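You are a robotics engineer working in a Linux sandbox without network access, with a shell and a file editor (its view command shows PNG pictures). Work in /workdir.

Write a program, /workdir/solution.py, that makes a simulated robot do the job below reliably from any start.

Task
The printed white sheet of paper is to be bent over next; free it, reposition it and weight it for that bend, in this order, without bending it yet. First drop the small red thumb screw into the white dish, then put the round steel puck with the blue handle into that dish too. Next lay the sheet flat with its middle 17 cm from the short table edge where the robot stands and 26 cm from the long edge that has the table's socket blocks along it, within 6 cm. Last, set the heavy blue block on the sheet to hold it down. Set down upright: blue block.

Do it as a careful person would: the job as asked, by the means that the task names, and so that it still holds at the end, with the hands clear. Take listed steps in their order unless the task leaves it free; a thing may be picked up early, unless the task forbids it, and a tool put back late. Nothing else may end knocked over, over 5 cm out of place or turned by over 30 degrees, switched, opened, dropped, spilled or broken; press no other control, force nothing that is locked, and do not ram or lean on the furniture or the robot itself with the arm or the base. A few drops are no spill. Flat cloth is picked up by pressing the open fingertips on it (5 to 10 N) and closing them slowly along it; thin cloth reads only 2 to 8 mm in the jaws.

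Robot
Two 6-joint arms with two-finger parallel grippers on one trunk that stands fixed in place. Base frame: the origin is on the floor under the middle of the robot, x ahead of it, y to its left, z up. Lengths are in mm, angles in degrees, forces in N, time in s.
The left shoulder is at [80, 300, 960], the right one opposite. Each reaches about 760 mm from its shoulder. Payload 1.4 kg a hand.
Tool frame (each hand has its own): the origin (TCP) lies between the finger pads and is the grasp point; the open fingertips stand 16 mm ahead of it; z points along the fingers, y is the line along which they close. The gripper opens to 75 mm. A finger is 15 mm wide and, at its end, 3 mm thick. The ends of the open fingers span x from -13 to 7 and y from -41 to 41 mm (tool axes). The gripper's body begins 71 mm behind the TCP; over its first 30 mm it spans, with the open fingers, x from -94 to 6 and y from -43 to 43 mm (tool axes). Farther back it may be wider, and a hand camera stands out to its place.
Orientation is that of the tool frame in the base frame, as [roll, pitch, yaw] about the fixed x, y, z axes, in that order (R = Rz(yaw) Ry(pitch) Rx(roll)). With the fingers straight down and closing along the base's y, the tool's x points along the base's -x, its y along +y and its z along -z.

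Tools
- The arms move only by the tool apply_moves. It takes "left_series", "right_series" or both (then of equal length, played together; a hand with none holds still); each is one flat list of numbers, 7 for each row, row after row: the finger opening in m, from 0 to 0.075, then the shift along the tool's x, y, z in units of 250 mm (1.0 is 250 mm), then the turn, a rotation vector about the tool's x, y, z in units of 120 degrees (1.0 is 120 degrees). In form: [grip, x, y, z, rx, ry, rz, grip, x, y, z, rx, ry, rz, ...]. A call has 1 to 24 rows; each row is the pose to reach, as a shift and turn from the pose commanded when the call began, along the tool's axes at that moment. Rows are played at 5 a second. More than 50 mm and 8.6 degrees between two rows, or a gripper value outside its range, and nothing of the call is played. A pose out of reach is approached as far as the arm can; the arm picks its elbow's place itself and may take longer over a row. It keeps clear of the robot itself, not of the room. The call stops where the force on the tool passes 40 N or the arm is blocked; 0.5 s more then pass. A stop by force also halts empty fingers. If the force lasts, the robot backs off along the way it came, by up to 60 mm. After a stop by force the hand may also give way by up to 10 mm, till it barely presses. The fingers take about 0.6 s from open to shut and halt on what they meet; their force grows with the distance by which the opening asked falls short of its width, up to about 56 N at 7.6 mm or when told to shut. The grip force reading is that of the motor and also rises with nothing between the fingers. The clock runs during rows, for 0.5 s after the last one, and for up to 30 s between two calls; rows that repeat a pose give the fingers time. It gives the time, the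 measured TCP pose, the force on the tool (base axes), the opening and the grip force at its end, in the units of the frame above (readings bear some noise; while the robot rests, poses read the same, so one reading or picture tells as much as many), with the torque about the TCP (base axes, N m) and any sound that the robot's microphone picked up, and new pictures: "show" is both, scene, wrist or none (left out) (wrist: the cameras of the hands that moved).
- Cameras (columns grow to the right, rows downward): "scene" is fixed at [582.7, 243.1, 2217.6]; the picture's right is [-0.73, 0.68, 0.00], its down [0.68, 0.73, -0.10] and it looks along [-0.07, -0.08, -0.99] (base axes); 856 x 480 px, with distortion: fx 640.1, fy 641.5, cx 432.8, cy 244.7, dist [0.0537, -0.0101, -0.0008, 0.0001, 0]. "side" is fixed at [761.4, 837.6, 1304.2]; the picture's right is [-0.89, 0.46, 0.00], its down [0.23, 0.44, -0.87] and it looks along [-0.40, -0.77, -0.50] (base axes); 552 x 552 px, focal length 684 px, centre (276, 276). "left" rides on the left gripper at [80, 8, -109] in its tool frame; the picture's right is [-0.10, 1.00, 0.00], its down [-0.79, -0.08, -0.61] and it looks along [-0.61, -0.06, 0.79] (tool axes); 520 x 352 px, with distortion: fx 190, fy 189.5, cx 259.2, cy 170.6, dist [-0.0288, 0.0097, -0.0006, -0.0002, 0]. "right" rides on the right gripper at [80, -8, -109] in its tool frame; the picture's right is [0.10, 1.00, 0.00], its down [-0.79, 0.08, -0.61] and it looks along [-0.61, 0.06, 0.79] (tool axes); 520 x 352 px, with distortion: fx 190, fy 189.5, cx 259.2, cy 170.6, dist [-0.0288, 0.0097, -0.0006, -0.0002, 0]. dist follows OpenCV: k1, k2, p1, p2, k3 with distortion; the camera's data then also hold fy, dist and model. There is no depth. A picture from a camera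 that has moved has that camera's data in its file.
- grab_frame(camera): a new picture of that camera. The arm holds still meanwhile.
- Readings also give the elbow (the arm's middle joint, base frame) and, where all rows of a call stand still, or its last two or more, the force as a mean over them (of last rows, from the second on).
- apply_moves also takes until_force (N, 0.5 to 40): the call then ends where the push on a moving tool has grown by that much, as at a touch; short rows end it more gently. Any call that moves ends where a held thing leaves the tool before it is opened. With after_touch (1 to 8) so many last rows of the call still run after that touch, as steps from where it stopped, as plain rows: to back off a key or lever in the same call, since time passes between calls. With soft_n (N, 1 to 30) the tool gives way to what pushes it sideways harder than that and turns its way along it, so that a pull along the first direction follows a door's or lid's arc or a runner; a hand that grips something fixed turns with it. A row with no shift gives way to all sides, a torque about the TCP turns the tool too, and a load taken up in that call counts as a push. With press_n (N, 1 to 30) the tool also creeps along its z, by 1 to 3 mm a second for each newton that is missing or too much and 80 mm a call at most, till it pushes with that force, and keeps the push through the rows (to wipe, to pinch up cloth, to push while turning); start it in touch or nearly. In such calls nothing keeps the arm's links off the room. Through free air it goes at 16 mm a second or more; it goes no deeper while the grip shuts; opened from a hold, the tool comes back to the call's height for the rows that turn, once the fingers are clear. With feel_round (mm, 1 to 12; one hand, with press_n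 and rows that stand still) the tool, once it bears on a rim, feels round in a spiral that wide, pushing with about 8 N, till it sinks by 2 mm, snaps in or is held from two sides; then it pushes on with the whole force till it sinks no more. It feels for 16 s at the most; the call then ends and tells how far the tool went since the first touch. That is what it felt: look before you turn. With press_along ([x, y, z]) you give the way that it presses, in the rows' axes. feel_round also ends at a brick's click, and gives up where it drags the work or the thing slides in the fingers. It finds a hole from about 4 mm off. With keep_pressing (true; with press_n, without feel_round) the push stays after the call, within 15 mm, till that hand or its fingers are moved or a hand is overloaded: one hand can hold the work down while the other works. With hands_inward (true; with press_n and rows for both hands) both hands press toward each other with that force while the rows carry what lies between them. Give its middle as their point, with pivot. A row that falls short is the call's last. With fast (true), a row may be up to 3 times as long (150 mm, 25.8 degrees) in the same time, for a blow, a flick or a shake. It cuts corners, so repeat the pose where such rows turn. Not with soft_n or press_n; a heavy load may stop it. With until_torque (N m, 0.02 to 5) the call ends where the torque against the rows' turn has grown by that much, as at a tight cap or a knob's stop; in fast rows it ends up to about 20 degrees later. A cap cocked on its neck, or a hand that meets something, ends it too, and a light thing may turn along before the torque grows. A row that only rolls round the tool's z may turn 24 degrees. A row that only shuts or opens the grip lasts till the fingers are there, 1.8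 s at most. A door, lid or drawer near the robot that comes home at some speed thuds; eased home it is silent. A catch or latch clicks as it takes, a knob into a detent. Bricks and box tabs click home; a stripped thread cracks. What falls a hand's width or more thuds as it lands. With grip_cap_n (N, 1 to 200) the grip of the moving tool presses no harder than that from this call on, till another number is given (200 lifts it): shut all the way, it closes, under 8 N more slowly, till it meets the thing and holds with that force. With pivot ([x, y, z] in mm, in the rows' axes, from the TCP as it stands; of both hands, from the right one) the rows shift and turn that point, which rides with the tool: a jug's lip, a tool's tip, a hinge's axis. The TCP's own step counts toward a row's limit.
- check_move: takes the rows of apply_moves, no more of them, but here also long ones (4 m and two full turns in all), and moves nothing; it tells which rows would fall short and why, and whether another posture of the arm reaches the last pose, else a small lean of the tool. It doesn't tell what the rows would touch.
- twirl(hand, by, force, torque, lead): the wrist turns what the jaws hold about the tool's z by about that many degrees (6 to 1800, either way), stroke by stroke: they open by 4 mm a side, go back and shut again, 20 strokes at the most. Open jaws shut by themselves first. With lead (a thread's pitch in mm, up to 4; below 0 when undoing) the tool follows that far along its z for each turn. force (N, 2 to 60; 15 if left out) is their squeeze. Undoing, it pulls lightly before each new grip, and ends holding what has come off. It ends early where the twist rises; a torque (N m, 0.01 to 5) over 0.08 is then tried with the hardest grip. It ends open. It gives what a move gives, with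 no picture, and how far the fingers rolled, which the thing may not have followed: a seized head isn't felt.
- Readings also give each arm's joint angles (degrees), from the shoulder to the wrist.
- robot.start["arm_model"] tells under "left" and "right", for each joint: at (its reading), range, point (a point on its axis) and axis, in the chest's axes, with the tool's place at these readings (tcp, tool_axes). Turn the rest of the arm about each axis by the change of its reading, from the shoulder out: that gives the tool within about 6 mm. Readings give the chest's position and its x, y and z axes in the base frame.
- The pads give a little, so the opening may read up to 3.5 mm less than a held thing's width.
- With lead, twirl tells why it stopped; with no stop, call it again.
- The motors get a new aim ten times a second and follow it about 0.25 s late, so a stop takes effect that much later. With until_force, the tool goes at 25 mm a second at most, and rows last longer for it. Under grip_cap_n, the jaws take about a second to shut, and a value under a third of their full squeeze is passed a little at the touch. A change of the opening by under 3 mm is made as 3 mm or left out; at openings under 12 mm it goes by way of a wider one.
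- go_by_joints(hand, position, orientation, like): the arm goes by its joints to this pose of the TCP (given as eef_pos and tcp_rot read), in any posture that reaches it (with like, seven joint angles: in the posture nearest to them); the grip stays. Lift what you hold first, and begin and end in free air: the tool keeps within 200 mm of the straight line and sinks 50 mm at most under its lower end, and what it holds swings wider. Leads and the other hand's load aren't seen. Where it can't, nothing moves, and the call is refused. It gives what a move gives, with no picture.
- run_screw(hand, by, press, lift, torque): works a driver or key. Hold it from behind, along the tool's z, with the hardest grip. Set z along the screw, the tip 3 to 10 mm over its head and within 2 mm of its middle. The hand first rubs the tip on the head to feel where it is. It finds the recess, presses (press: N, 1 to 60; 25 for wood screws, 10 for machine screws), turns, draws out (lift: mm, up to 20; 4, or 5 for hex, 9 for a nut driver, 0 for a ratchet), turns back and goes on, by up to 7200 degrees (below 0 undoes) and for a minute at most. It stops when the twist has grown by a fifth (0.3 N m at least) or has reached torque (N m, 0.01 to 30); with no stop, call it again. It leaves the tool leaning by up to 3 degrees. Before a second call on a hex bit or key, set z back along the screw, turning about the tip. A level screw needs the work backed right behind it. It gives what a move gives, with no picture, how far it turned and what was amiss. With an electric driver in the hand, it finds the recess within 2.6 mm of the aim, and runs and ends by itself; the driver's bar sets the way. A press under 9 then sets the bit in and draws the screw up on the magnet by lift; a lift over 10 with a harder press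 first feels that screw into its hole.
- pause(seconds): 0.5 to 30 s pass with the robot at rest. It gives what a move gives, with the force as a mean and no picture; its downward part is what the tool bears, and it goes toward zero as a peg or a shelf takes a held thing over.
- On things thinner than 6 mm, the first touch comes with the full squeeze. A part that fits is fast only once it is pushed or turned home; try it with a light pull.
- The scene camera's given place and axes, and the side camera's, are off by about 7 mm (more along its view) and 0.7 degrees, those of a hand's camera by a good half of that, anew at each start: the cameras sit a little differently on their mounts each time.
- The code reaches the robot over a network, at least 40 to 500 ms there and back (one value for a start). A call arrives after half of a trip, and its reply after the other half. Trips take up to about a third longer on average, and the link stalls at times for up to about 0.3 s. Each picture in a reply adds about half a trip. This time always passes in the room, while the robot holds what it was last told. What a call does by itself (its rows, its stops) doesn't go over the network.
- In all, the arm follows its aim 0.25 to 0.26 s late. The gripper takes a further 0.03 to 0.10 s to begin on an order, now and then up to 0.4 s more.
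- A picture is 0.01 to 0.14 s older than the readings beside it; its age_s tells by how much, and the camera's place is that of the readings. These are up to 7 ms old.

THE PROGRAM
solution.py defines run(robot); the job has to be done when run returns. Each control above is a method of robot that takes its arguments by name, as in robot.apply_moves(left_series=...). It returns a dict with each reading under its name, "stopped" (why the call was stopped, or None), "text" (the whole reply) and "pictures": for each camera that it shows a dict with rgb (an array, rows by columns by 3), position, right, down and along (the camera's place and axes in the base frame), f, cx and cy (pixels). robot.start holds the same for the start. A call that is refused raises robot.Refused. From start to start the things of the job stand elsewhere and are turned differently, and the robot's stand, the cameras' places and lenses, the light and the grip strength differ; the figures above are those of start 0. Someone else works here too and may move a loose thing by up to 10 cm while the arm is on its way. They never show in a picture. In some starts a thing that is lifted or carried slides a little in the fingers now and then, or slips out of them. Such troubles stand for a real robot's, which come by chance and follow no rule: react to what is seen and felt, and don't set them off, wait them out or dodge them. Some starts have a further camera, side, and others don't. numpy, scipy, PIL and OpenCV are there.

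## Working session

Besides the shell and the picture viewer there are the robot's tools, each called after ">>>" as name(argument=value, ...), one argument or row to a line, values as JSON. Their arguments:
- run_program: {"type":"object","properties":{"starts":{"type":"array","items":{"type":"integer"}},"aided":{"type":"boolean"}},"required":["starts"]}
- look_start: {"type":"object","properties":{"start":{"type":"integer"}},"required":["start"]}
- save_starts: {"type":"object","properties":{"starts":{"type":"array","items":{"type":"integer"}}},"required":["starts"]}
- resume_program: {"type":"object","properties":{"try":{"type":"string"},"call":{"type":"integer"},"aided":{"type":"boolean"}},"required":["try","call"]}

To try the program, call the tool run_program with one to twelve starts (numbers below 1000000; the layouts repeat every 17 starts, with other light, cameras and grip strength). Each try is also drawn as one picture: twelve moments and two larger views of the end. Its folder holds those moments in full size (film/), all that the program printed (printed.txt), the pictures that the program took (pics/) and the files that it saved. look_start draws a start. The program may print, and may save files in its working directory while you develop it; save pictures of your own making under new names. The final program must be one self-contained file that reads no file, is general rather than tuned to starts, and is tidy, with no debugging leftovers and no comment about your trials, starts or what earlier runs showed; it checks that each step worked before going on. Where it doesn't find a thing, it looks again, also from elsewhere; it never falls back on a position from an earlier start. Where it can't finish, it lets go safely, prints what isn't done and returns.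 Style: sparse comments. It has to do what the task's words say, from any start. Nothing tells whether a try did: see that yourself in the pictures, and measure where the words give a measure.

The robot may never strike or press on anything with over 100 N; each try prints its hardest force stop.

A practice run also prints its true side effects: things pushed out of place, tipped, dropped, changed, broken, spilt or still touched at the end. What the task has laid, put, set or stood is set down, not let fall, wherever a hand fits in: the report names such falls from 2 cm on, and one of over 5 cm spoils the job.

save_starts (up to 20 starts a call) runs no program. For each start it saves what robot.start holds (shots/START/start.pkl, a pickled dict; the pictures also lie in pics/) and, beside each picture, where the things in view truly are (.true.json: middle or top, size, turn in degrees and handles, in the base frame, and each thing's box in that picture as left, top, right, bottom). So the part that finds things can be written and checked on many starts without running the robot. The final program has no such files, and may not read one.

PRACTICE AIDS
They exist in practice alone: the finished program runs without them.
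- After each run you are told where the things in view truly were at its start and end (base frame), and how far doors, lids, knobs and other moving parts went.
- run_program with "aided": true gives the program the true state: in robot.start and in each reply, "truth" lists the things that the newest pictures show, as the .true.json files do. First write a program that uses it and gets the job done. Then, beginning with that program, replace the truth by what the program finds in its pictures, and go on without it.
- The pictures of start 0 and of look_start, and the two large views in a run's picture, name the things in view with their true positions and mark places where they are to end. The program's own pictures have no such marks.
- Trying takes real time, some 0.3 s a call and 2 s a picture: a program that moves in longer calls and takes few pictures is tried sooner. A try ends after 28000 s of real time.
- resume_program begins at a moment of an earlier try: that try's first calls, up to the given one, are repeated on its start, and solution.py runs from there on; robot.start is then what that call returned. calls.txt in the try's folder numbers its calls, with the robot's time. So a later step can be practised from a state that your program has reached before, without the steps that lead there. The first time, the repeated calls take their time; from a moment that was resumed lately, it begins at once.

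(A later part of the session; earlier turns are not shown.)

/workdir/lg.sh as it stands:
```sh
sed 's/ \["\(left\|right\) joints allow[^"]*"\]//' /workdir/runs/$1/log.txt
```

View /workdir/runs/009_start4/film.png

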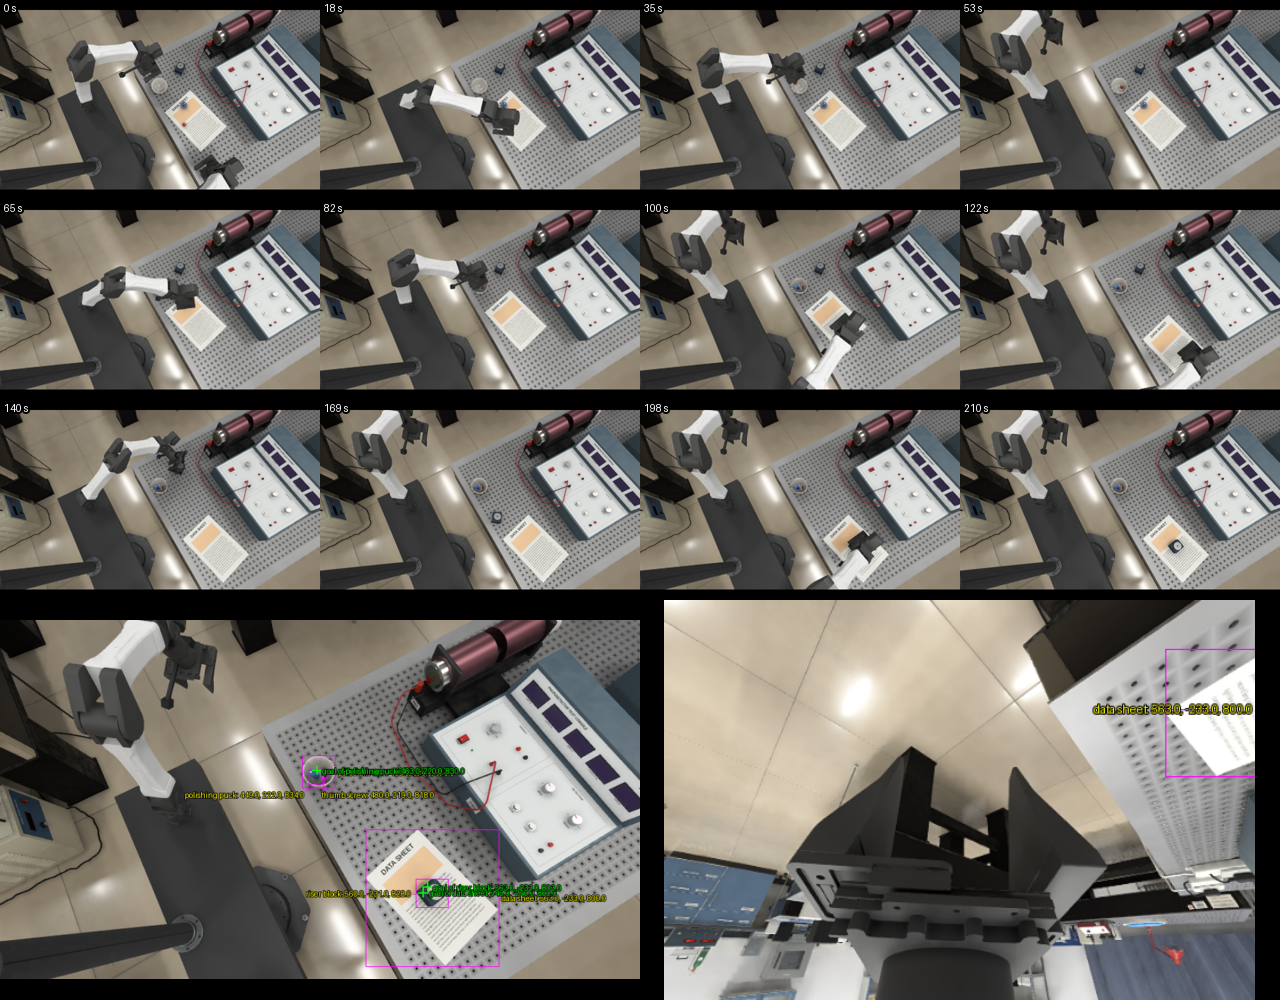

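```bash
cd /workdir && ./lg.sh 009_start4 | cut -c1-170
```

```text
grid [-2.3 6.3]
0 look p0 (75, 132) OK err [0.3 -0.4 -0.1 0.7 -6.5 1.6] innov [0.3 -0.4 -0.1 0.7 -6.5 1.6] m 2
0 look p0 (78, 130) OK err [-0.3 0.4 1.1 1. 0.9 4.1] innov [-0.3 0.4 1.1 1. 0.9 4.1] m 2
1 r t3 dp [48.9 -100.8 59.7] pos [444.3 -399.7 945.7] lag [-2.8 2.7 1.5] 0.6 tilt 11.7 Fz 0.1 g 75.1 el 80
2 look p1 (106, 170) OK err [-1.5 4.1 0.2 0.5 1.2 4.3] innov [-1.8 2.5 -0.1 0. 0.4 0.1] m 3
3 l t5 dp [45.8 104.9 45.8] pos [443.4 408.9 948.6] lag [-1.2 -1.3 0.8] 0.2 tilt 12.1 Fz -0.7 g 75.1 el 68
4 look p2 (88, 114) OK err [1.6 5. 1.2 2. -6. 1.5] innov [3.1 -1.4 -1.5 -0.2 0.2 -0.1] m 3
edge (0, -1) [378.7 379.7]
edge (1, -1) [-498.7 -499.7]
edge (1, 1) [462.3 462.3]
5 l t8 dp [-167.9 152.9 -7.1] pos [272.7 575.8 938.1] lag [1.5 1.8 -2.7] 0.4 tilt 14.4 Fz -0.1 g 75.1 el 94
6 r t10 dp [-163.9 -163.4 -5.6] pos [285.8 -561.7 935.8] lag [4.2 -3. -3.6] 0.6 tilt 14.7 Fz -1.2 g 75.1 el 100
7 SCENE p3 443
   92.91595 sheet [551.2 -49.9 800.] yaw 12 err [1.2 0.1] z 0 tilt None
   [88.2 35.8] dish [463.2 220.7 851.] err [0.2 0.7] z [800. 852.] tilt 0
   screw [476.8 -44.5 804.5] mis 0.3 err [0.8 1.5] z [800. 828.] tilt 0
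   puck [535.1 53.4 828.5] mis 0.5 err [1.1 2.4] z [800. 850.] tilt 0
   block [638.4 270.7 822.] yaw 127 mis 0.8 err [2.4 3.7] z [800. 855.] tilt 0 124.0
PICK screw left -39.576627172153906 26 0.3
8 l t18 dp [164.1 -584.3 -18.1] pos [435.5 -42.9 932.3] lag [1.3 3. 2.2] 0.7 tilt 26.7 Fz -2.9 g 75.1 el 54
9 look p4 (64, 149) OK err [-3.8 -13.7 5.1 -3.2 -4.7 2.] innov [3.1 3.3 -4.2 0.9 0.1 0.4] m 4
   screw [477.2 -45. 804.5] mis 0.3 err [1.2 1.] z [800. 828.] tilt 0
   rise 92 miss [20.6 20.8 -2.1] plan -40 26 0
10 l t20 dp [14.1 14.9 -49.] pos [452.6 -26.7 883.6] lag [0.7 0.2 6.6] 0.8 tilt 26.5 Fz 1.9 g 46.1 el 64
   p5 steer [-1.3 -0.8 -0.4] fill 0.85
   rise 50 miss [2.7 3. 3.3] plan -40 26 0
12 l t22 dp [12. -6.1 -32.2] pos [460.8 -30.9 846.5] lag [-2.1 2.8 2.7] 0.3 tilt 25.0 Fz -0.4 g 46.1 el 61
   p6 steer [0.6 0.6 0.] fill 0.81
   rise 22 miss [-5. -1.3 -2.6] plan -40 26 0
14 l t23 dp [7.6 -8. -10.5] pos [471.1 -39.5 837.5] lag [0.1 1.6 3.6] 0.3 tilt 26.3 Fz 0.4 g 46.1 el 58
   p7 steer [0.1 0.8 -0.6] fill 0.86
   rise 7 miss [2.1 -1.1 -0.] plan -40 26 0
16 l t24 dp [0.5 -1.8 -7.9] pos [472.4 -40.1 828.1] lag [0.6 2.2 2.9] 0.2 tilt 26.0 Fz 0.4 g 46.1 el 58
   rise 0 miss [-0.2 -0.8 -0.9] plan -40 26 0
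17 l t27 dp [0. 0. 0.] pos [474.1 -41.8 827.7] lag [1.7 -1.7 -0.6] 0.6 tilt 26.5 Fz 1.0 g 4.9 el 57
18 l t28 dp [4.5 -3.7 8.9] pos [475.8 -44.2 829.4] lag [-1. -0.5 -8.1] 0.5 tilt 27.1 Fz -0.2 g 4.9 el 57
19 l t30 dp [-1.7 2.5 24.3] pos [472.9 -39.9 845.7] lag [-2.3 1.3 -15.6] 1.0 tilt 26.0 Fz -2.7 g 4.9 el 55
20 l t31 dp [1.2 -1.8 8.] pos [474.5 -43.3 857.2] lag [-1.8 -0.1 -12.3] 0.9 tilt 26.6 Fz 0.5 g 4.9 el 52
21 l t35 dp [-40.5 270.5 45.5] pos [441.5 236.9 908.3] lag [1.9 -2. -6.2] 0.6 tilt 27.1 Fz -1.5 g 4.9 el 102
22 look p8 (76, 144) OK err [-1.2 -4. 9.4 -0.6 -6.1 1.7] innov [-1.3 -3.1 5.5 -0.4 -0.2 -0.2] m 4
   [70.7 0.] dish [464.1 220.5 851.] err [1.1 0.5] z [800. 852.] tilt 0
23 l t37 dp [34.2 -15.2 -24.1] pos [470.4 220.9 893.5] lag [-2.2 0.9 -2.3] 0.3 tilt 26.9 Fz 1.0 g 4.9 el 95
24 l t38 dp [4. -2.5 -27.8] pos [478.4 217.7 869.9] lag [1.9 0.2 1.7] 0.7 tilt 27.3 Fz 2.1 g 4.9 el 96
25 l t40 dp [-4. 0.8 -26.2] pos [473.4 218.3 840.9] lag [0.8 0.2 -0.7] 0.4 tilt 26.2 Fz 1.1 g 4.9 el 100
26 l t41 dp [0. 0. -5.] pos [474.9 217.9 838.7] lag [2.3 -0.2 2.] 0.6 tilt 26.4 Fz 1.0 g 4.9 el 100
27 l t42 dp [-0.8 0.2 -5.] pos [474.4 217.9 833.9] lag [2.6 -0.4 2.2] 0.8 tilt 26.4 Fz 2.1 g 4.9 el 100
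28 l t43 dp [-0.5 0.2 -5.] pos [474.6 217.8 831.8] lag [3.4 -0.7 5.] 1.1 tilt 26.5 Fz 2.6 g 4.9 el 100
29 l t44 dp [-0.6 0.3 -5.] pos [474.7 218.1 831.7] lag [4.2 -0.7 9.9] 1.4 tilt 26.5 Fz 5.3 g 4.9 el 100
30 l t45 dp [4.1 -0.7 9.9] pos [476.4 218. 832.] lag [1.7 -0.1 0.2] 0.4 tilt 26.9 Fz 1.5 g 4.9 el 100
   AT RELEASE screw [481. 217.2 804.4] err [2. -1.8] z [804. 833.] tilt 1
32 l t47 dp [0. 0. 0.] pos [476.4 217.9 832.1] lag [1.7 -0.2 0.2] 0.4 tilt 26.9 Fz 1.0 g 20.9 el 100
33 l t50 dp [-8.9 1.7 72.8] pos [464.1 220.1 892.] lag [-1.9 0.3 -11.9] 1.0 tilt 25.5 Fz -2.8 g 20.9 el 95
34 l t53 dp [-185.5 340.3 48.] pos [271.8 579.3 944.5] lag [2.4 -4. 8.8] 0.4 tilt 16.4 Fz -2.4 g 20.9 el 94
35 SCENE p10 443
   92.9527 sheet [551.2 -49.9 800.] yaw 12 err [1.2 0.1] z 0 tilt None
   [87.5 36.] dish [463.2 220.6 851.] err [0.2 0.6] z [800. 852.] tilt 0
   screw [478.6 220.2 808.5] IN err [-0.4 1.2] z [804. 832.] tilt 0
   puck [535.2 53.3 828.5] mis 0.5 err [1.2 2.3] z [800. 850.] tilt 0
   block [638.2 270.7 822.] yaw 126 mis 0.8 err [2.2 3.7] z [800. 855.] tilt 0 124.0
PICK puck left -27.43515700078723 26 0.3
36 l t60 dp [220.8 -502.8 -16.6] pos [502.1 52.2 934.5] lag [2.9 1.8 11.5] 0.7 tilt 26.0 Fz -3.7 g 75.1 el 52
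37 look p11 (81, 179) OK err [2.1 -12.2 4.4 -2.2 -5.1 1.7] innov [3.4 -0.4 -4. 0.5 0.3 0.] m 4
   puck [534.4 51.7 828.5] mis 0.4 err [0.4 0.7] z [800. 850.] tilt 0
   rise 92 miss [26.1 13.7 -8.3] plan -28 26 0
38 l t62 dp [0.6 14.7 -45.6] pos [503.9 64.4 874.5] lag [1.3 -1.3 1.4] 1.3 tilt 24.4 Fz -0.2 g 50.5 el 65
   p12 steer [-1.5 -1.8 -0.5] fill 0.80
   rise 50 miss [-5.7 5.3 -9.5] plan -28 26 0
40 l t64 dp [16. -2.5 -17.] pos [517. 59.6 871.] lag [0.1 -2.1 14.2] 0.2 tilt 27.4 Fz -0.7 g 50.5 el 65
   p13 steer [0.7 0.6 0.4] fill 0.82
   rise 22 miss [6. 0.3 13.1] plan -28 26 0
42 l t65 dp [0.7 -0.1 -14.4] pos [518.7 60.4 853.8] lag [0.3 -1.8 11.6] 0.3 tilt 26.1 Fz -0.4 g 50.5 el 64
   p14 steer [-0.4 -0.4 -0.3] fill 0.72
   rise 22 miss [-1.6 0.2 -3.] plan -28 26 0
44 l t66 dp [6.8 -3.4 -11.6] pos [523.5 57. 842.3] lag [-1.2 -1.5 12.1] 0.3 tilt 25.8 Fz -1.3 g 50.5 el 62
   p15 steer [0.2 0.3 0.1] fill 0.73
   rise 7 miss [-1.1 0.1 1.] plan -28 26 0
46 l t67 dp [4.4 -2.2 -7.4] pos [527.6 55.5 834.1] lag [-1.8 -1.1 11.2] 0.4 tilt 25.6 Fz -0.8 g 50.5 el 60
   rise 0 miss [-1.1 -0.1 -0.5] plan -28 26 0
47 l t70 dp [0. 0. 0.] pos [529.3 54.4 834.6] lag [1.7 -1.1 0.3] 0.3 tilt 26.1 Fz 0.4 g 21.2 el 60
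48 l t72 dp [6.8 -3.5 11.7] pos [532.2 53.5 836.6] lag [-2.2 1.5 -9.6] 1.5 tilt 26.6 Fz -0.3 g 21.2 el 60
49 l t73 dp [-2.9 0.9 24.] pos [529.6 55.1 851.1] lag [-2.2 2.3 -18.7] 1.9 tilt 25.7 Fz -3.5 g 21.2 el 57
50 l t74 dp [-0.3 -0.7 9.5] pos [531. 54. 861.6] lag [-0.6 2. -17.8] 2.1 tilt 25.9 Fz -2.4 g 21.2 el 55
51 l t77 dp [-97.3 172.8 48.] pos [437.1 230.4 920.6] lag [2.1 -1.2 -8.] 1.0 tilt 27.3 Fz -2.2 g 21.2 el 102
52 look p16 (72, 146) OK err [-0.8 -3.4 9.6 -0.7 -6.2 1.8] innov [-2.3 2. 4.3 -0.3 -0.5 0.1] m 4
   [51.7 0.] dish [463.9 220.6 851.] err [0.9 0.6] z [800. 852.] tilt 0
53 l t79 dp [10.9 -10.2 -28.3] pos [441.5 225.1 898.4] lag [-1.9 2. -5.4] 1.0 tilt 26.1 Fz -2.2 g 21.2 el 102
54 l t81 dp [4.2 -2.9 -19.8] pos [450.7 222. 884.5] lag [3.3 1.8 0.2] 0.4 tilt 26.8 Fz 1.7 g 21.2 el 102
55 l t82 dp [-5. 0.2 -28.] pos [444.8 221.8 855.9] lag [3. 1.5 -0.4] 0.3 tilt 26.4 Fz 1.7 g 21.2 el 107
56 l t83 dp [0. 0. -5.] pos [445.3 221.6 851.3] lag [3.5 1.3 -0.1] 0.2 tilt 26.5 Fz 0.6 g 21.2 el 107
57 l t84 dp [-0.2 0.1 -5.] pos [446.9 221.6 848.4] lag [5.4 1.1 1.8] 0.6 tilt 26.9 Fz 3.2 g 21.2 el 108
58 l t85 dp [-1. 0.1 -5.] pos [447.2 221.6 848.3] lag [6.7 0.9 6.7] 1.0 tilt 26.9 Fz 2.3 g 21.2 el 108
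59 l t86 dp [6.7 0.9 6.7] pos [448.6 221.9 848.5] lag [1.5 0.3 0.2] 0.1 tilt 27.0 Fz 1.2 g 21.2 el 107
   AT RELEASE puck [454.8 220.6 814.] err [-0.2 -0.4] z [813. 864.] tilt 1
61 l t88 dp [0. 0. 0.] pos [448.6 222.1 848.5] lag [1.5 0.5 0.2] 0.1 tilt 27.0 Fz 0.5 g 37.1 el 107
62 l t91 dp [-8.9 1.8 72.8] pos [441.3 223.6 910.9] lag [2. 0.4 -9.5] 0.8 tilt 26.1 Fz -1.8 g 37.1 el 100
63 l t94 dp [-162.7 336.7 29.1] pos [270. 580.8 942.9] lag [2. -2.9 7.3] 0.5 tilt 16.1 Fz -2.5 g 37.1 el 94
64 SCENE p18 443
   92.94945 sheet [551.2 -49.9 800.] yaw 12 err [1.2 0.1] z 0 tilt None
   [79.6 36.8] dish [463. 220.4 851.] err [-0. 0.4] z [800. 852.] tilt 0
   screw [485. 217.5 808.5] IN err [5. -1.5] z [804. 832.] tilt 1
   puck [449.8 227.5 832.5] IN err [0.8 5.5] z [800. 867.] tilt 19
   block [638.4 270.5 822.] yaw 127 mis 0.8 err [2.4 3.5] z [800. 855.] tilt 0 124.0
65 r t100 dp [215. 437.9 -15.3] pos [496.1 -132.2 924.6] lag [3.2 -4.5 1.1] 0.9 tilt 21.0 Fz -1.4 g 75.1 el 73
66 look p19 (107, 380) OK err [-1.3 -3.5 -1.3 -1.3 1.3 4.2] innov [1. -2.6 -0.3 -0.4 0.2 -0.] m 4
   93.67797 sheet [551.3 -48.1 800.] yaw 12 err [1.3 1.9] z 0 tilt None
67 r t103 dp [53.6 24.9 -67.2] pos [551.5 -109.6 858.5] lag [3.4 -4.4 1.9] 0.8 tilt 20.0 Fz -1.6 g 49.9 el 55
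68 r t105 dp [-0.7 -0.3 -31.4] pos [552.4 -109.2 832.1] lag [4.9 -3.9 7.] 0.9 tilt 20.2 Fz 1.1 g 49.9 el 59
69 r t106 dp [0. 0. -5.] pos [552.7 -109.3 827.2] lag [0.2 -0.1 0.1] 0.8 tilt 20.1 Fz 1.3 g 49.9 el 60
70 r t107 dp [-0.1 0. -5.] pos [553.8 -108.9 823.] lag [1.4 0.3 0.9] 0.9 tilt 20.3 Fz 2.0 g 49.9 el 60
71 r t108 dp [-0.7 -0.2 -5.] pos [553.9 -108.5 819.6] lag [2.2 0.7 2.5] 1.1 tilt 20.5 Fz 3.0 g 49.9 el 61
72 r t108 dp [-0.8 -0.3 -5.] pos [555.6 -107.6 819.1] lag [4.7 2. 7.1] 1.9 tilt 21.0 Fz 3.6 g 49.9 el 61
73 r t110 dp [-1.6 -0.8 -5.] pos [555.8 -107.7 818.6] lag [6.5 2.7 11.6] 2.7 tilt 21.0 Fz 3.7 g 49.9 el 61
74 r t111 dp [-11.8 -4.6 -18.2] pos [555.5 -108. 817.8] lag [17.9 6.9 28.9] 5.6 tilt 20.5 Fz 8.3 g 49.9 el 60
75 r t116 dp [-3. -182.2 0.8] pos [568.9 -284.2 817.6] lag [33.3 10.7 28.4] 8.6 tilt 24.4 Fz 8.0 g 49.9 el 78
76 r t117 dp [-15.3 -12. 1.] pos [560.1 -297.2 817.2] lag [39.9 9.6 26.9] 10.0 tilt 22.5 Fz 8.6 g 49.9 el 79
77 r t119 dp [40.1 8.9 26.9] pos [564.6 -295.4 818.8] lag [4.3 2.5 1.7] 1.6 tilt 24.0 Fz 1.7 g 49.9 el 80
78 r t120 dp [10.4 0.3 13.] pos [566.9 -295.2 819.9] lag [-3.9 2.4 -10.2] 0.6 tilt 24.5 Fz -1.0 g 49.9 el 80
79 r t122 dp [0. 0. 40.] pos [565.9 -294.4 851.5] lag [-4.6 3.2 -18.6] 1.0 tilt 24.1 Fz -3.8 g 49.9 el 76
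80 r t126 dp [-287.2 -266.1 88.5] pos [283.3 -556.4 948.3] lag [3.7 -1.2 8.8] 0.6 tilt 16.2 Fz -1.9 g 49.9 el 101
81 SCENE p20 442
   92.35887 sheet [562.2 -231.6 800.] yaw 12 err [-0.8 1.4] z 0 tilt None
   [79.7 31.3] dish [463. 220.5 851.] err [0. 0.5] z [800. 852.] tilt 0
   screw [485. 217.5 808.5] IN err [5. -1.5] z [804. 832.] tilt 1
   puck [449.8 227.5 832.5] IN err [0.8 5.5] z [800. 867.] tilt 19
   block [638.2 270.5 822.] yaw 126 mis 0.8 err [2.2 3.5] z [800. 855.] tilt 0 124.0
PICK block left -53.74843471069214 50 30.73884213397551
82 l t133 dp [313.3 -232.4 -21.9] pos [591.4 340. 927.5] lag [1.2 2.2 9.9] 0.7 tilt 45.7 Fz -1.5 g 75.1 el 55
83 look p21 (71, 152) OK err [4.1 3.6 5.9 1. -4.9 1.3] innov [6.7 -2.4 -2.4 -0.5 0.1 -0.2] m 4
   block [638.3 265.5 822.] yaw 124 mis 0.6 err [2.3 -1.5] z [800. 855.] tilt 0 124.0
   rise 92 miss [15.2 -6.5 -9.1] plan -56 52 33
84 l t135 dp [8.2 -24.7 -47.1] pos [607. 312.8 881.6] lag [3.5 2.8 14.8] 1.0 tilt 51.6 Fz 1.6 g 75.1 el 55
   p22 steer [1.2 0.2 1.] fill 0.88
   rise 50 miss [4.1 -1.6 2.3] plan -56 52 33
86 l t136 dp [13.9 -23.3 -32.6] pos [619.5 286.6 849.3] lag [1.7 0.8 13.2] 0.6 tilt 52.8 Fz 0.6 g 75.1 el 58
   p23 steer [-0.7 -0.1 -1.4] fill 0.88
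   rise 22 miss [-1.3 4.4 -1.9] plan -56 52 33
88 l t138 dp [3.3 3. 2.1] pos [622.1 288.5 847.8] lag [1.5 -0.2 10.8] 0.5 tilt 52.1 Fz 0.6 g 75.1 el 57
   p24 steer [0.2 0.2 -0.] fill 0.89
   rise 22 miss [-1.2 0.3 -2.1] plan -56 52 33
90 l t139 dp [8.1 -11.5 -12.8] pos [629.6 277.8 836.8] lag [0.6 0.9 12.3] 0.4 tilt 52.2 Fz 0.9 g 75.1 el 55
   p25 steer [0.3 0.3 -0.5] fill 0.94
   rise 7 miss [0.4 -0. 1.7] plan -56 52 33
92 l t140 dp [4.5 -6.7 -8.3] pos [633.6 271.3 827.4] lag [-0.1 1.1 11.5] 0.4 tilt 52.1 Fz 1.1 g 75.1 el 54
   rise 0 miss [-0.8 0.7 -0.1] plan -56 52 33
93 l t142 dp [0. 0. 0.] pos [635.1 270.8 827.4] lag [1.4 -0.4 0.] 0.1 tilt 51.8 Fz 1.4 g 58.0 el 54
94 l t144 dp [30.5 -8.7 59.4] pos [638.5 270.3 829.7] lag [-25.7 7.8 -57.2] 10.2 tilt 52.4 Fz -6.4 g 58.0 el 52
95 l t146 dp [-3.4 0.5 23.7] pos [633.3 270.4 835.2] lag [-27.8 7.2 -74.7] 11.7 tilt 51.3 Fz -10.8 g 58.0 el 51
96 l t147 dp [1.8 0.5 18.2] pos [637.1 271.3 847.9] lag [-26.1 7.6 -80.4] 12.4 tilt 51.5 Fz -11.3 g 58.0 el 48
97 l t152 dp [-181.5 -280. 5.5] pos [442.7 -3.5 875.5] lag [-33.5 25.4 -69.5] 14.6 tilt 53.4 Fz -8.0 g 58.0 el 114
98 l t153 dp [22.4 9.3 -16.1] pos [459.4 7.6 855.5] lag [-39.3 27.3 -73.1] 14.8 tilt 51.7 Fz -8.5 g 58.0 el 112
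99 l t154 dp [4.8 -3.1 -18.1] pos [462. 6.3 836.7] lag [-41.2 28.9 -73.8] 15.4 tilt 51.2 Fz -6.3 g 58.0 el 112
100 l t156 dp [0. 0. -5.] pos [463.7 5.1 834.9] lag [-39.4 27.6 -70.8] 14.9 tilt 51.7 Fz -7.1 g 58.0 el 112
101 l t157 dp [-0.8 0.6 -5.] pos [463.7 4.5 831.3] lag [-38.5 26.4 -69.4] 14.4 tilt 51.7 Fz -4.2 g 58.0 el 112
102 l t158 dp [-0.8 0.9 -5.] pos [464.5 4.4 828.7] lag [-36.9 25.3 -67.] 13.9 tilt 51.7 Fz -6.3 g 58.0 el 111
103 l t158 dp [-1.2 1. -5.] pos [464.7 4.4 828.4] lag [-35.4 24.3 -62.3] 13.3 tilt 51.8 Fz -6.1 g 58.0 el 111
104 l t161 dp [-35.5 24.3 -62.3] pos [463.5 5.4 826.4] lag [-1.3 1.1 -1.8] 0.7 tilt 51.3 Fz 2.7 g 58.0 el 111
   AT RELEASE block [468.3 1.9 799.] yaw 0 err [9.3 -5.1] z [800. 856.] tilt 1 145.0
106 l t163 dp [0. 0. 0.] pos [463.7 5.8 826.5] lag [-1.1 1.4 -1.8] 0.5 tilt 51.3 Fz 1.7 g 74.8 el 112
107 l t165 dp [-12.7 9.1 67.5] pos [453.5 14.1 881.] lag [0.4 1.2 -14.1] 0.7 tilt 51.1 Fz -2.3 g 74.8 el 111
108 l t169 dp [-174.8 546.3 59.] pos [279.7 584.3 934.1] lag [1.4 -5.6 9.3] 0.8 tilt 15.6 Fz -1.0 g 74.8 el 94
109 SCENE p27 445
   92.37955 sheet [562.2 -231.6 800.] yaw 12 err [-0.8 1.4] z 0 tilt None
   [79.8 31.3] dish [463. 220.5 851.] err [0. 0.5] z [800. 852.] tilt 0
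   screw [485. 217.5 808.5] IN err [5. -1.5] z [804. 832.] tilt 1
   puck [449.8 227.5 832.5] IN err [0.8 5.5] z [800. 867.] tilt 19
   block [461.3 10.1 822.] yaw -36 mis 0.7 err [2.3 2.1] z [800. 855.] tilt 0 145.0
PICK block right 54.10312470126893 24 2.266918380767573
110 r t176 dp [149. 517.5 -28.5] pos [432.3 -49.4 922.8] lag [4. -4.5 11.5] 0.7 tilt 24.4 Fz -2.2 g 75.1 el 85
111 look p28 (96, 197) OK err [2.5 -3.8 -3.3 -1.3 -0.2 3.9] innov [1.6 -1.1 -1.9 -0.3 -0.3 -0.3] m 5
   block [459.8 10.6 822.] yaw 146 mis 0.8 err [0.8 2.6] z [800. 855.] tilt 0 145.0
   rise 92 miss [-10.1 12.9 5.5] plan 56 24 3
112 r t178 dp [8. 34.2 -42.9] pos [439.7 -18.3 878.5] lag [1.2 -6.5 11.6] 0.7 tilt 23.3 Fz -0.4 g 75.1 el 82
   p29 steer [-0.5 -0. -0.3] fill 0.88
   rise 50 miss [-3.1 -1.2 1.6] plan 56 24 3
114 r t180 dp [10.6 13.9 -28.2] pos [451.1 -2.8 851.5] lag [2.3 -4.9 13.] 0.3 tilt 24.1 Fz 0.9 g 75.1 el 80
   p30 steer [0.5 -0.2 0.1] fill 0.88
   rise 22 miss [2.6 0.7 0.6] plan 56 24 3
116 r t182 dp [2.3 4.8 -16.6] pos [453.7 1.1 835.7] lag [1.8 -5.7 13.6] 0.5 tilt 23.9 Fz 0.6 g 75.1 el 80
   p31 steer [-0.2 0.1 -0.1] fill 0.88
   rise 7 miss [-0.5 -0.1 0.9] plan 56 24 3
118 r t182 dp [2.4 3.5 -7.6] pos [456.1 6.4 828.2] lag [1.9 -4.1 13.8] 0.2 tilt 24.4 Fz 0.9 g 75.1 el 80
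   rise 0 miss [1.4 -0.7 -0.4] plan 56 24 3
119 r t184 dp [0. 0. 0.] pos [456.5 5.8 827.9] lag [0.4 -0.5 -0.3] 0.3 tilt 24.4 Fz -0.3 g 49.9 el 80
120 r t186 dp [25.7 21.4 42.7] pos [459.2 9.2 829.9] lag [-22.6 -18.6 -41.] 8.1 tilt 25.0 Fz -7.6 g 49.9 el 79
121 r t188 dp [-2.6 -3.4 24.] pos [456.4 5.7 838.1] lag [-22.7 -18.5 -57.] 9.2 tilt 23.4 Fz -12.8 g 49.9 el 77
122 r t189 dp [0.1 0.1 15.8] pos [456.5 5.5 846.8] lag [-22.6 -18.8 -64.1] 10.2 tilt 23.4 Fz -13.4 g 49.9 el 75
123 r t193 dp [106.3 -251.7 7.1] pos [552.2 -226.5 869.5] lag [-30.4 -1.2 -47.8] 8.9 tilt 25.7 Fz -11.3 g 49.9 el 79
124 r t194 dp [4.3 -6.3 -9.6] pos [557.7 -232. 861.8] lag [-29.2 -0.5 -46.1] 8.5 tilt 24.8 Fz -11.0 g 49.9 el 77
125 r t196 dp [-1.3 -0.4 -23.9] pos [557.1 -231.8 842.1] lag [-28.7 0.1 -41.9] 8.3 tilt 24.5 Fz -8.3 g 49.9 el 79
126 r t197 dp [0. 0. -5.] pos [558.6 -231.8 839.9] lag [-27.3 0.1 -39.1] 7.9 tilt 24.9 Fz -6.3 g 49.9 el 79
127 r t198 dp [-0.7 0. -5.] pos [557.3 -232.1 833.9] lag [-27.8 -0.3 -40.1] 7.9 tilt 24.6 Fz -7.5 g 49.9 el 80
128 r t199 dp [-0.1 0.2 -5.] pos [557.2 -233.1 829.6] lag [-27.9 -1.4 -39.4] 7.9 tilt 24.5 Fz -6.4 g 49.9 el 80
129 r t200 dp [-0. 0.7 -5.] pos [558.4 -232.3 829.2] lag [-26.7 -1.3 -34.8] 7.6 tilt 24.8 Fz -7.3 g 49.9 el 80
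130 r t201 dp [-0.6 0.3 -5.] pos [558.5 -232.4 828.6] lag [-26. -1.6 -30.4] 7.4 tilt 24.8 Fz -2.8 g 49.9 el 81
131 r t202 dp [-26. -1.5 -30.4] pos [557.7 -231.3 827.3] lag [-0.9 1. -1.3] 0.3 tilt 24.6 Fz 0.1 g 49.9 el 81
   AT RELEASE block [563.5 -230.6 799.5] yaw 0 err [2.5 0.4] z [800. 855.] tilt 0 97.0
133 r t204 dp [0. 0. 0.] pos [557.6 -231.1 827.2] lag [-0.9 1.2 -1.4] 0.3 tilt 24.6 Fz 0.0 g 74.8 el 81
134 r t207 dp [-8.3 -1. 73.2] pos [548.9 -232.5 888.] lag [-0.7 0.8 -13.8] 1.1 tilt 23.7 Fz -2.7 g 74.8 el 74
135 r t210 dp [-270.2 -328. 52.] pos [280.7 -550.8 949.7] lag [1.2 2.1 10.3] 0.3 tilt 16.4 Fz -0.3 g 74.8 el 102
136 SCENE p33 449
   92.96682 sheet [562.2 -231.6 800.] yaw 12 err [-0.8 1.4] z 0 tilt None
   [79.3 31.2] dish [463. 220.5 851.] err [0. 0.5] z [800. 852.] tilt 0
   screw [485. 217.5 808.5] IN err [5. -1.5] z [804. 832.] tilt 1
   puck [450. 227.8 832.5] IN err [1. 5.8] z [800. 867.] tilt 19
   block [565.9 -232.5 822.] yaw 96 mis 1.1 err [5.9 -1.5] z [800. 855.] tilt 0 97.0
```

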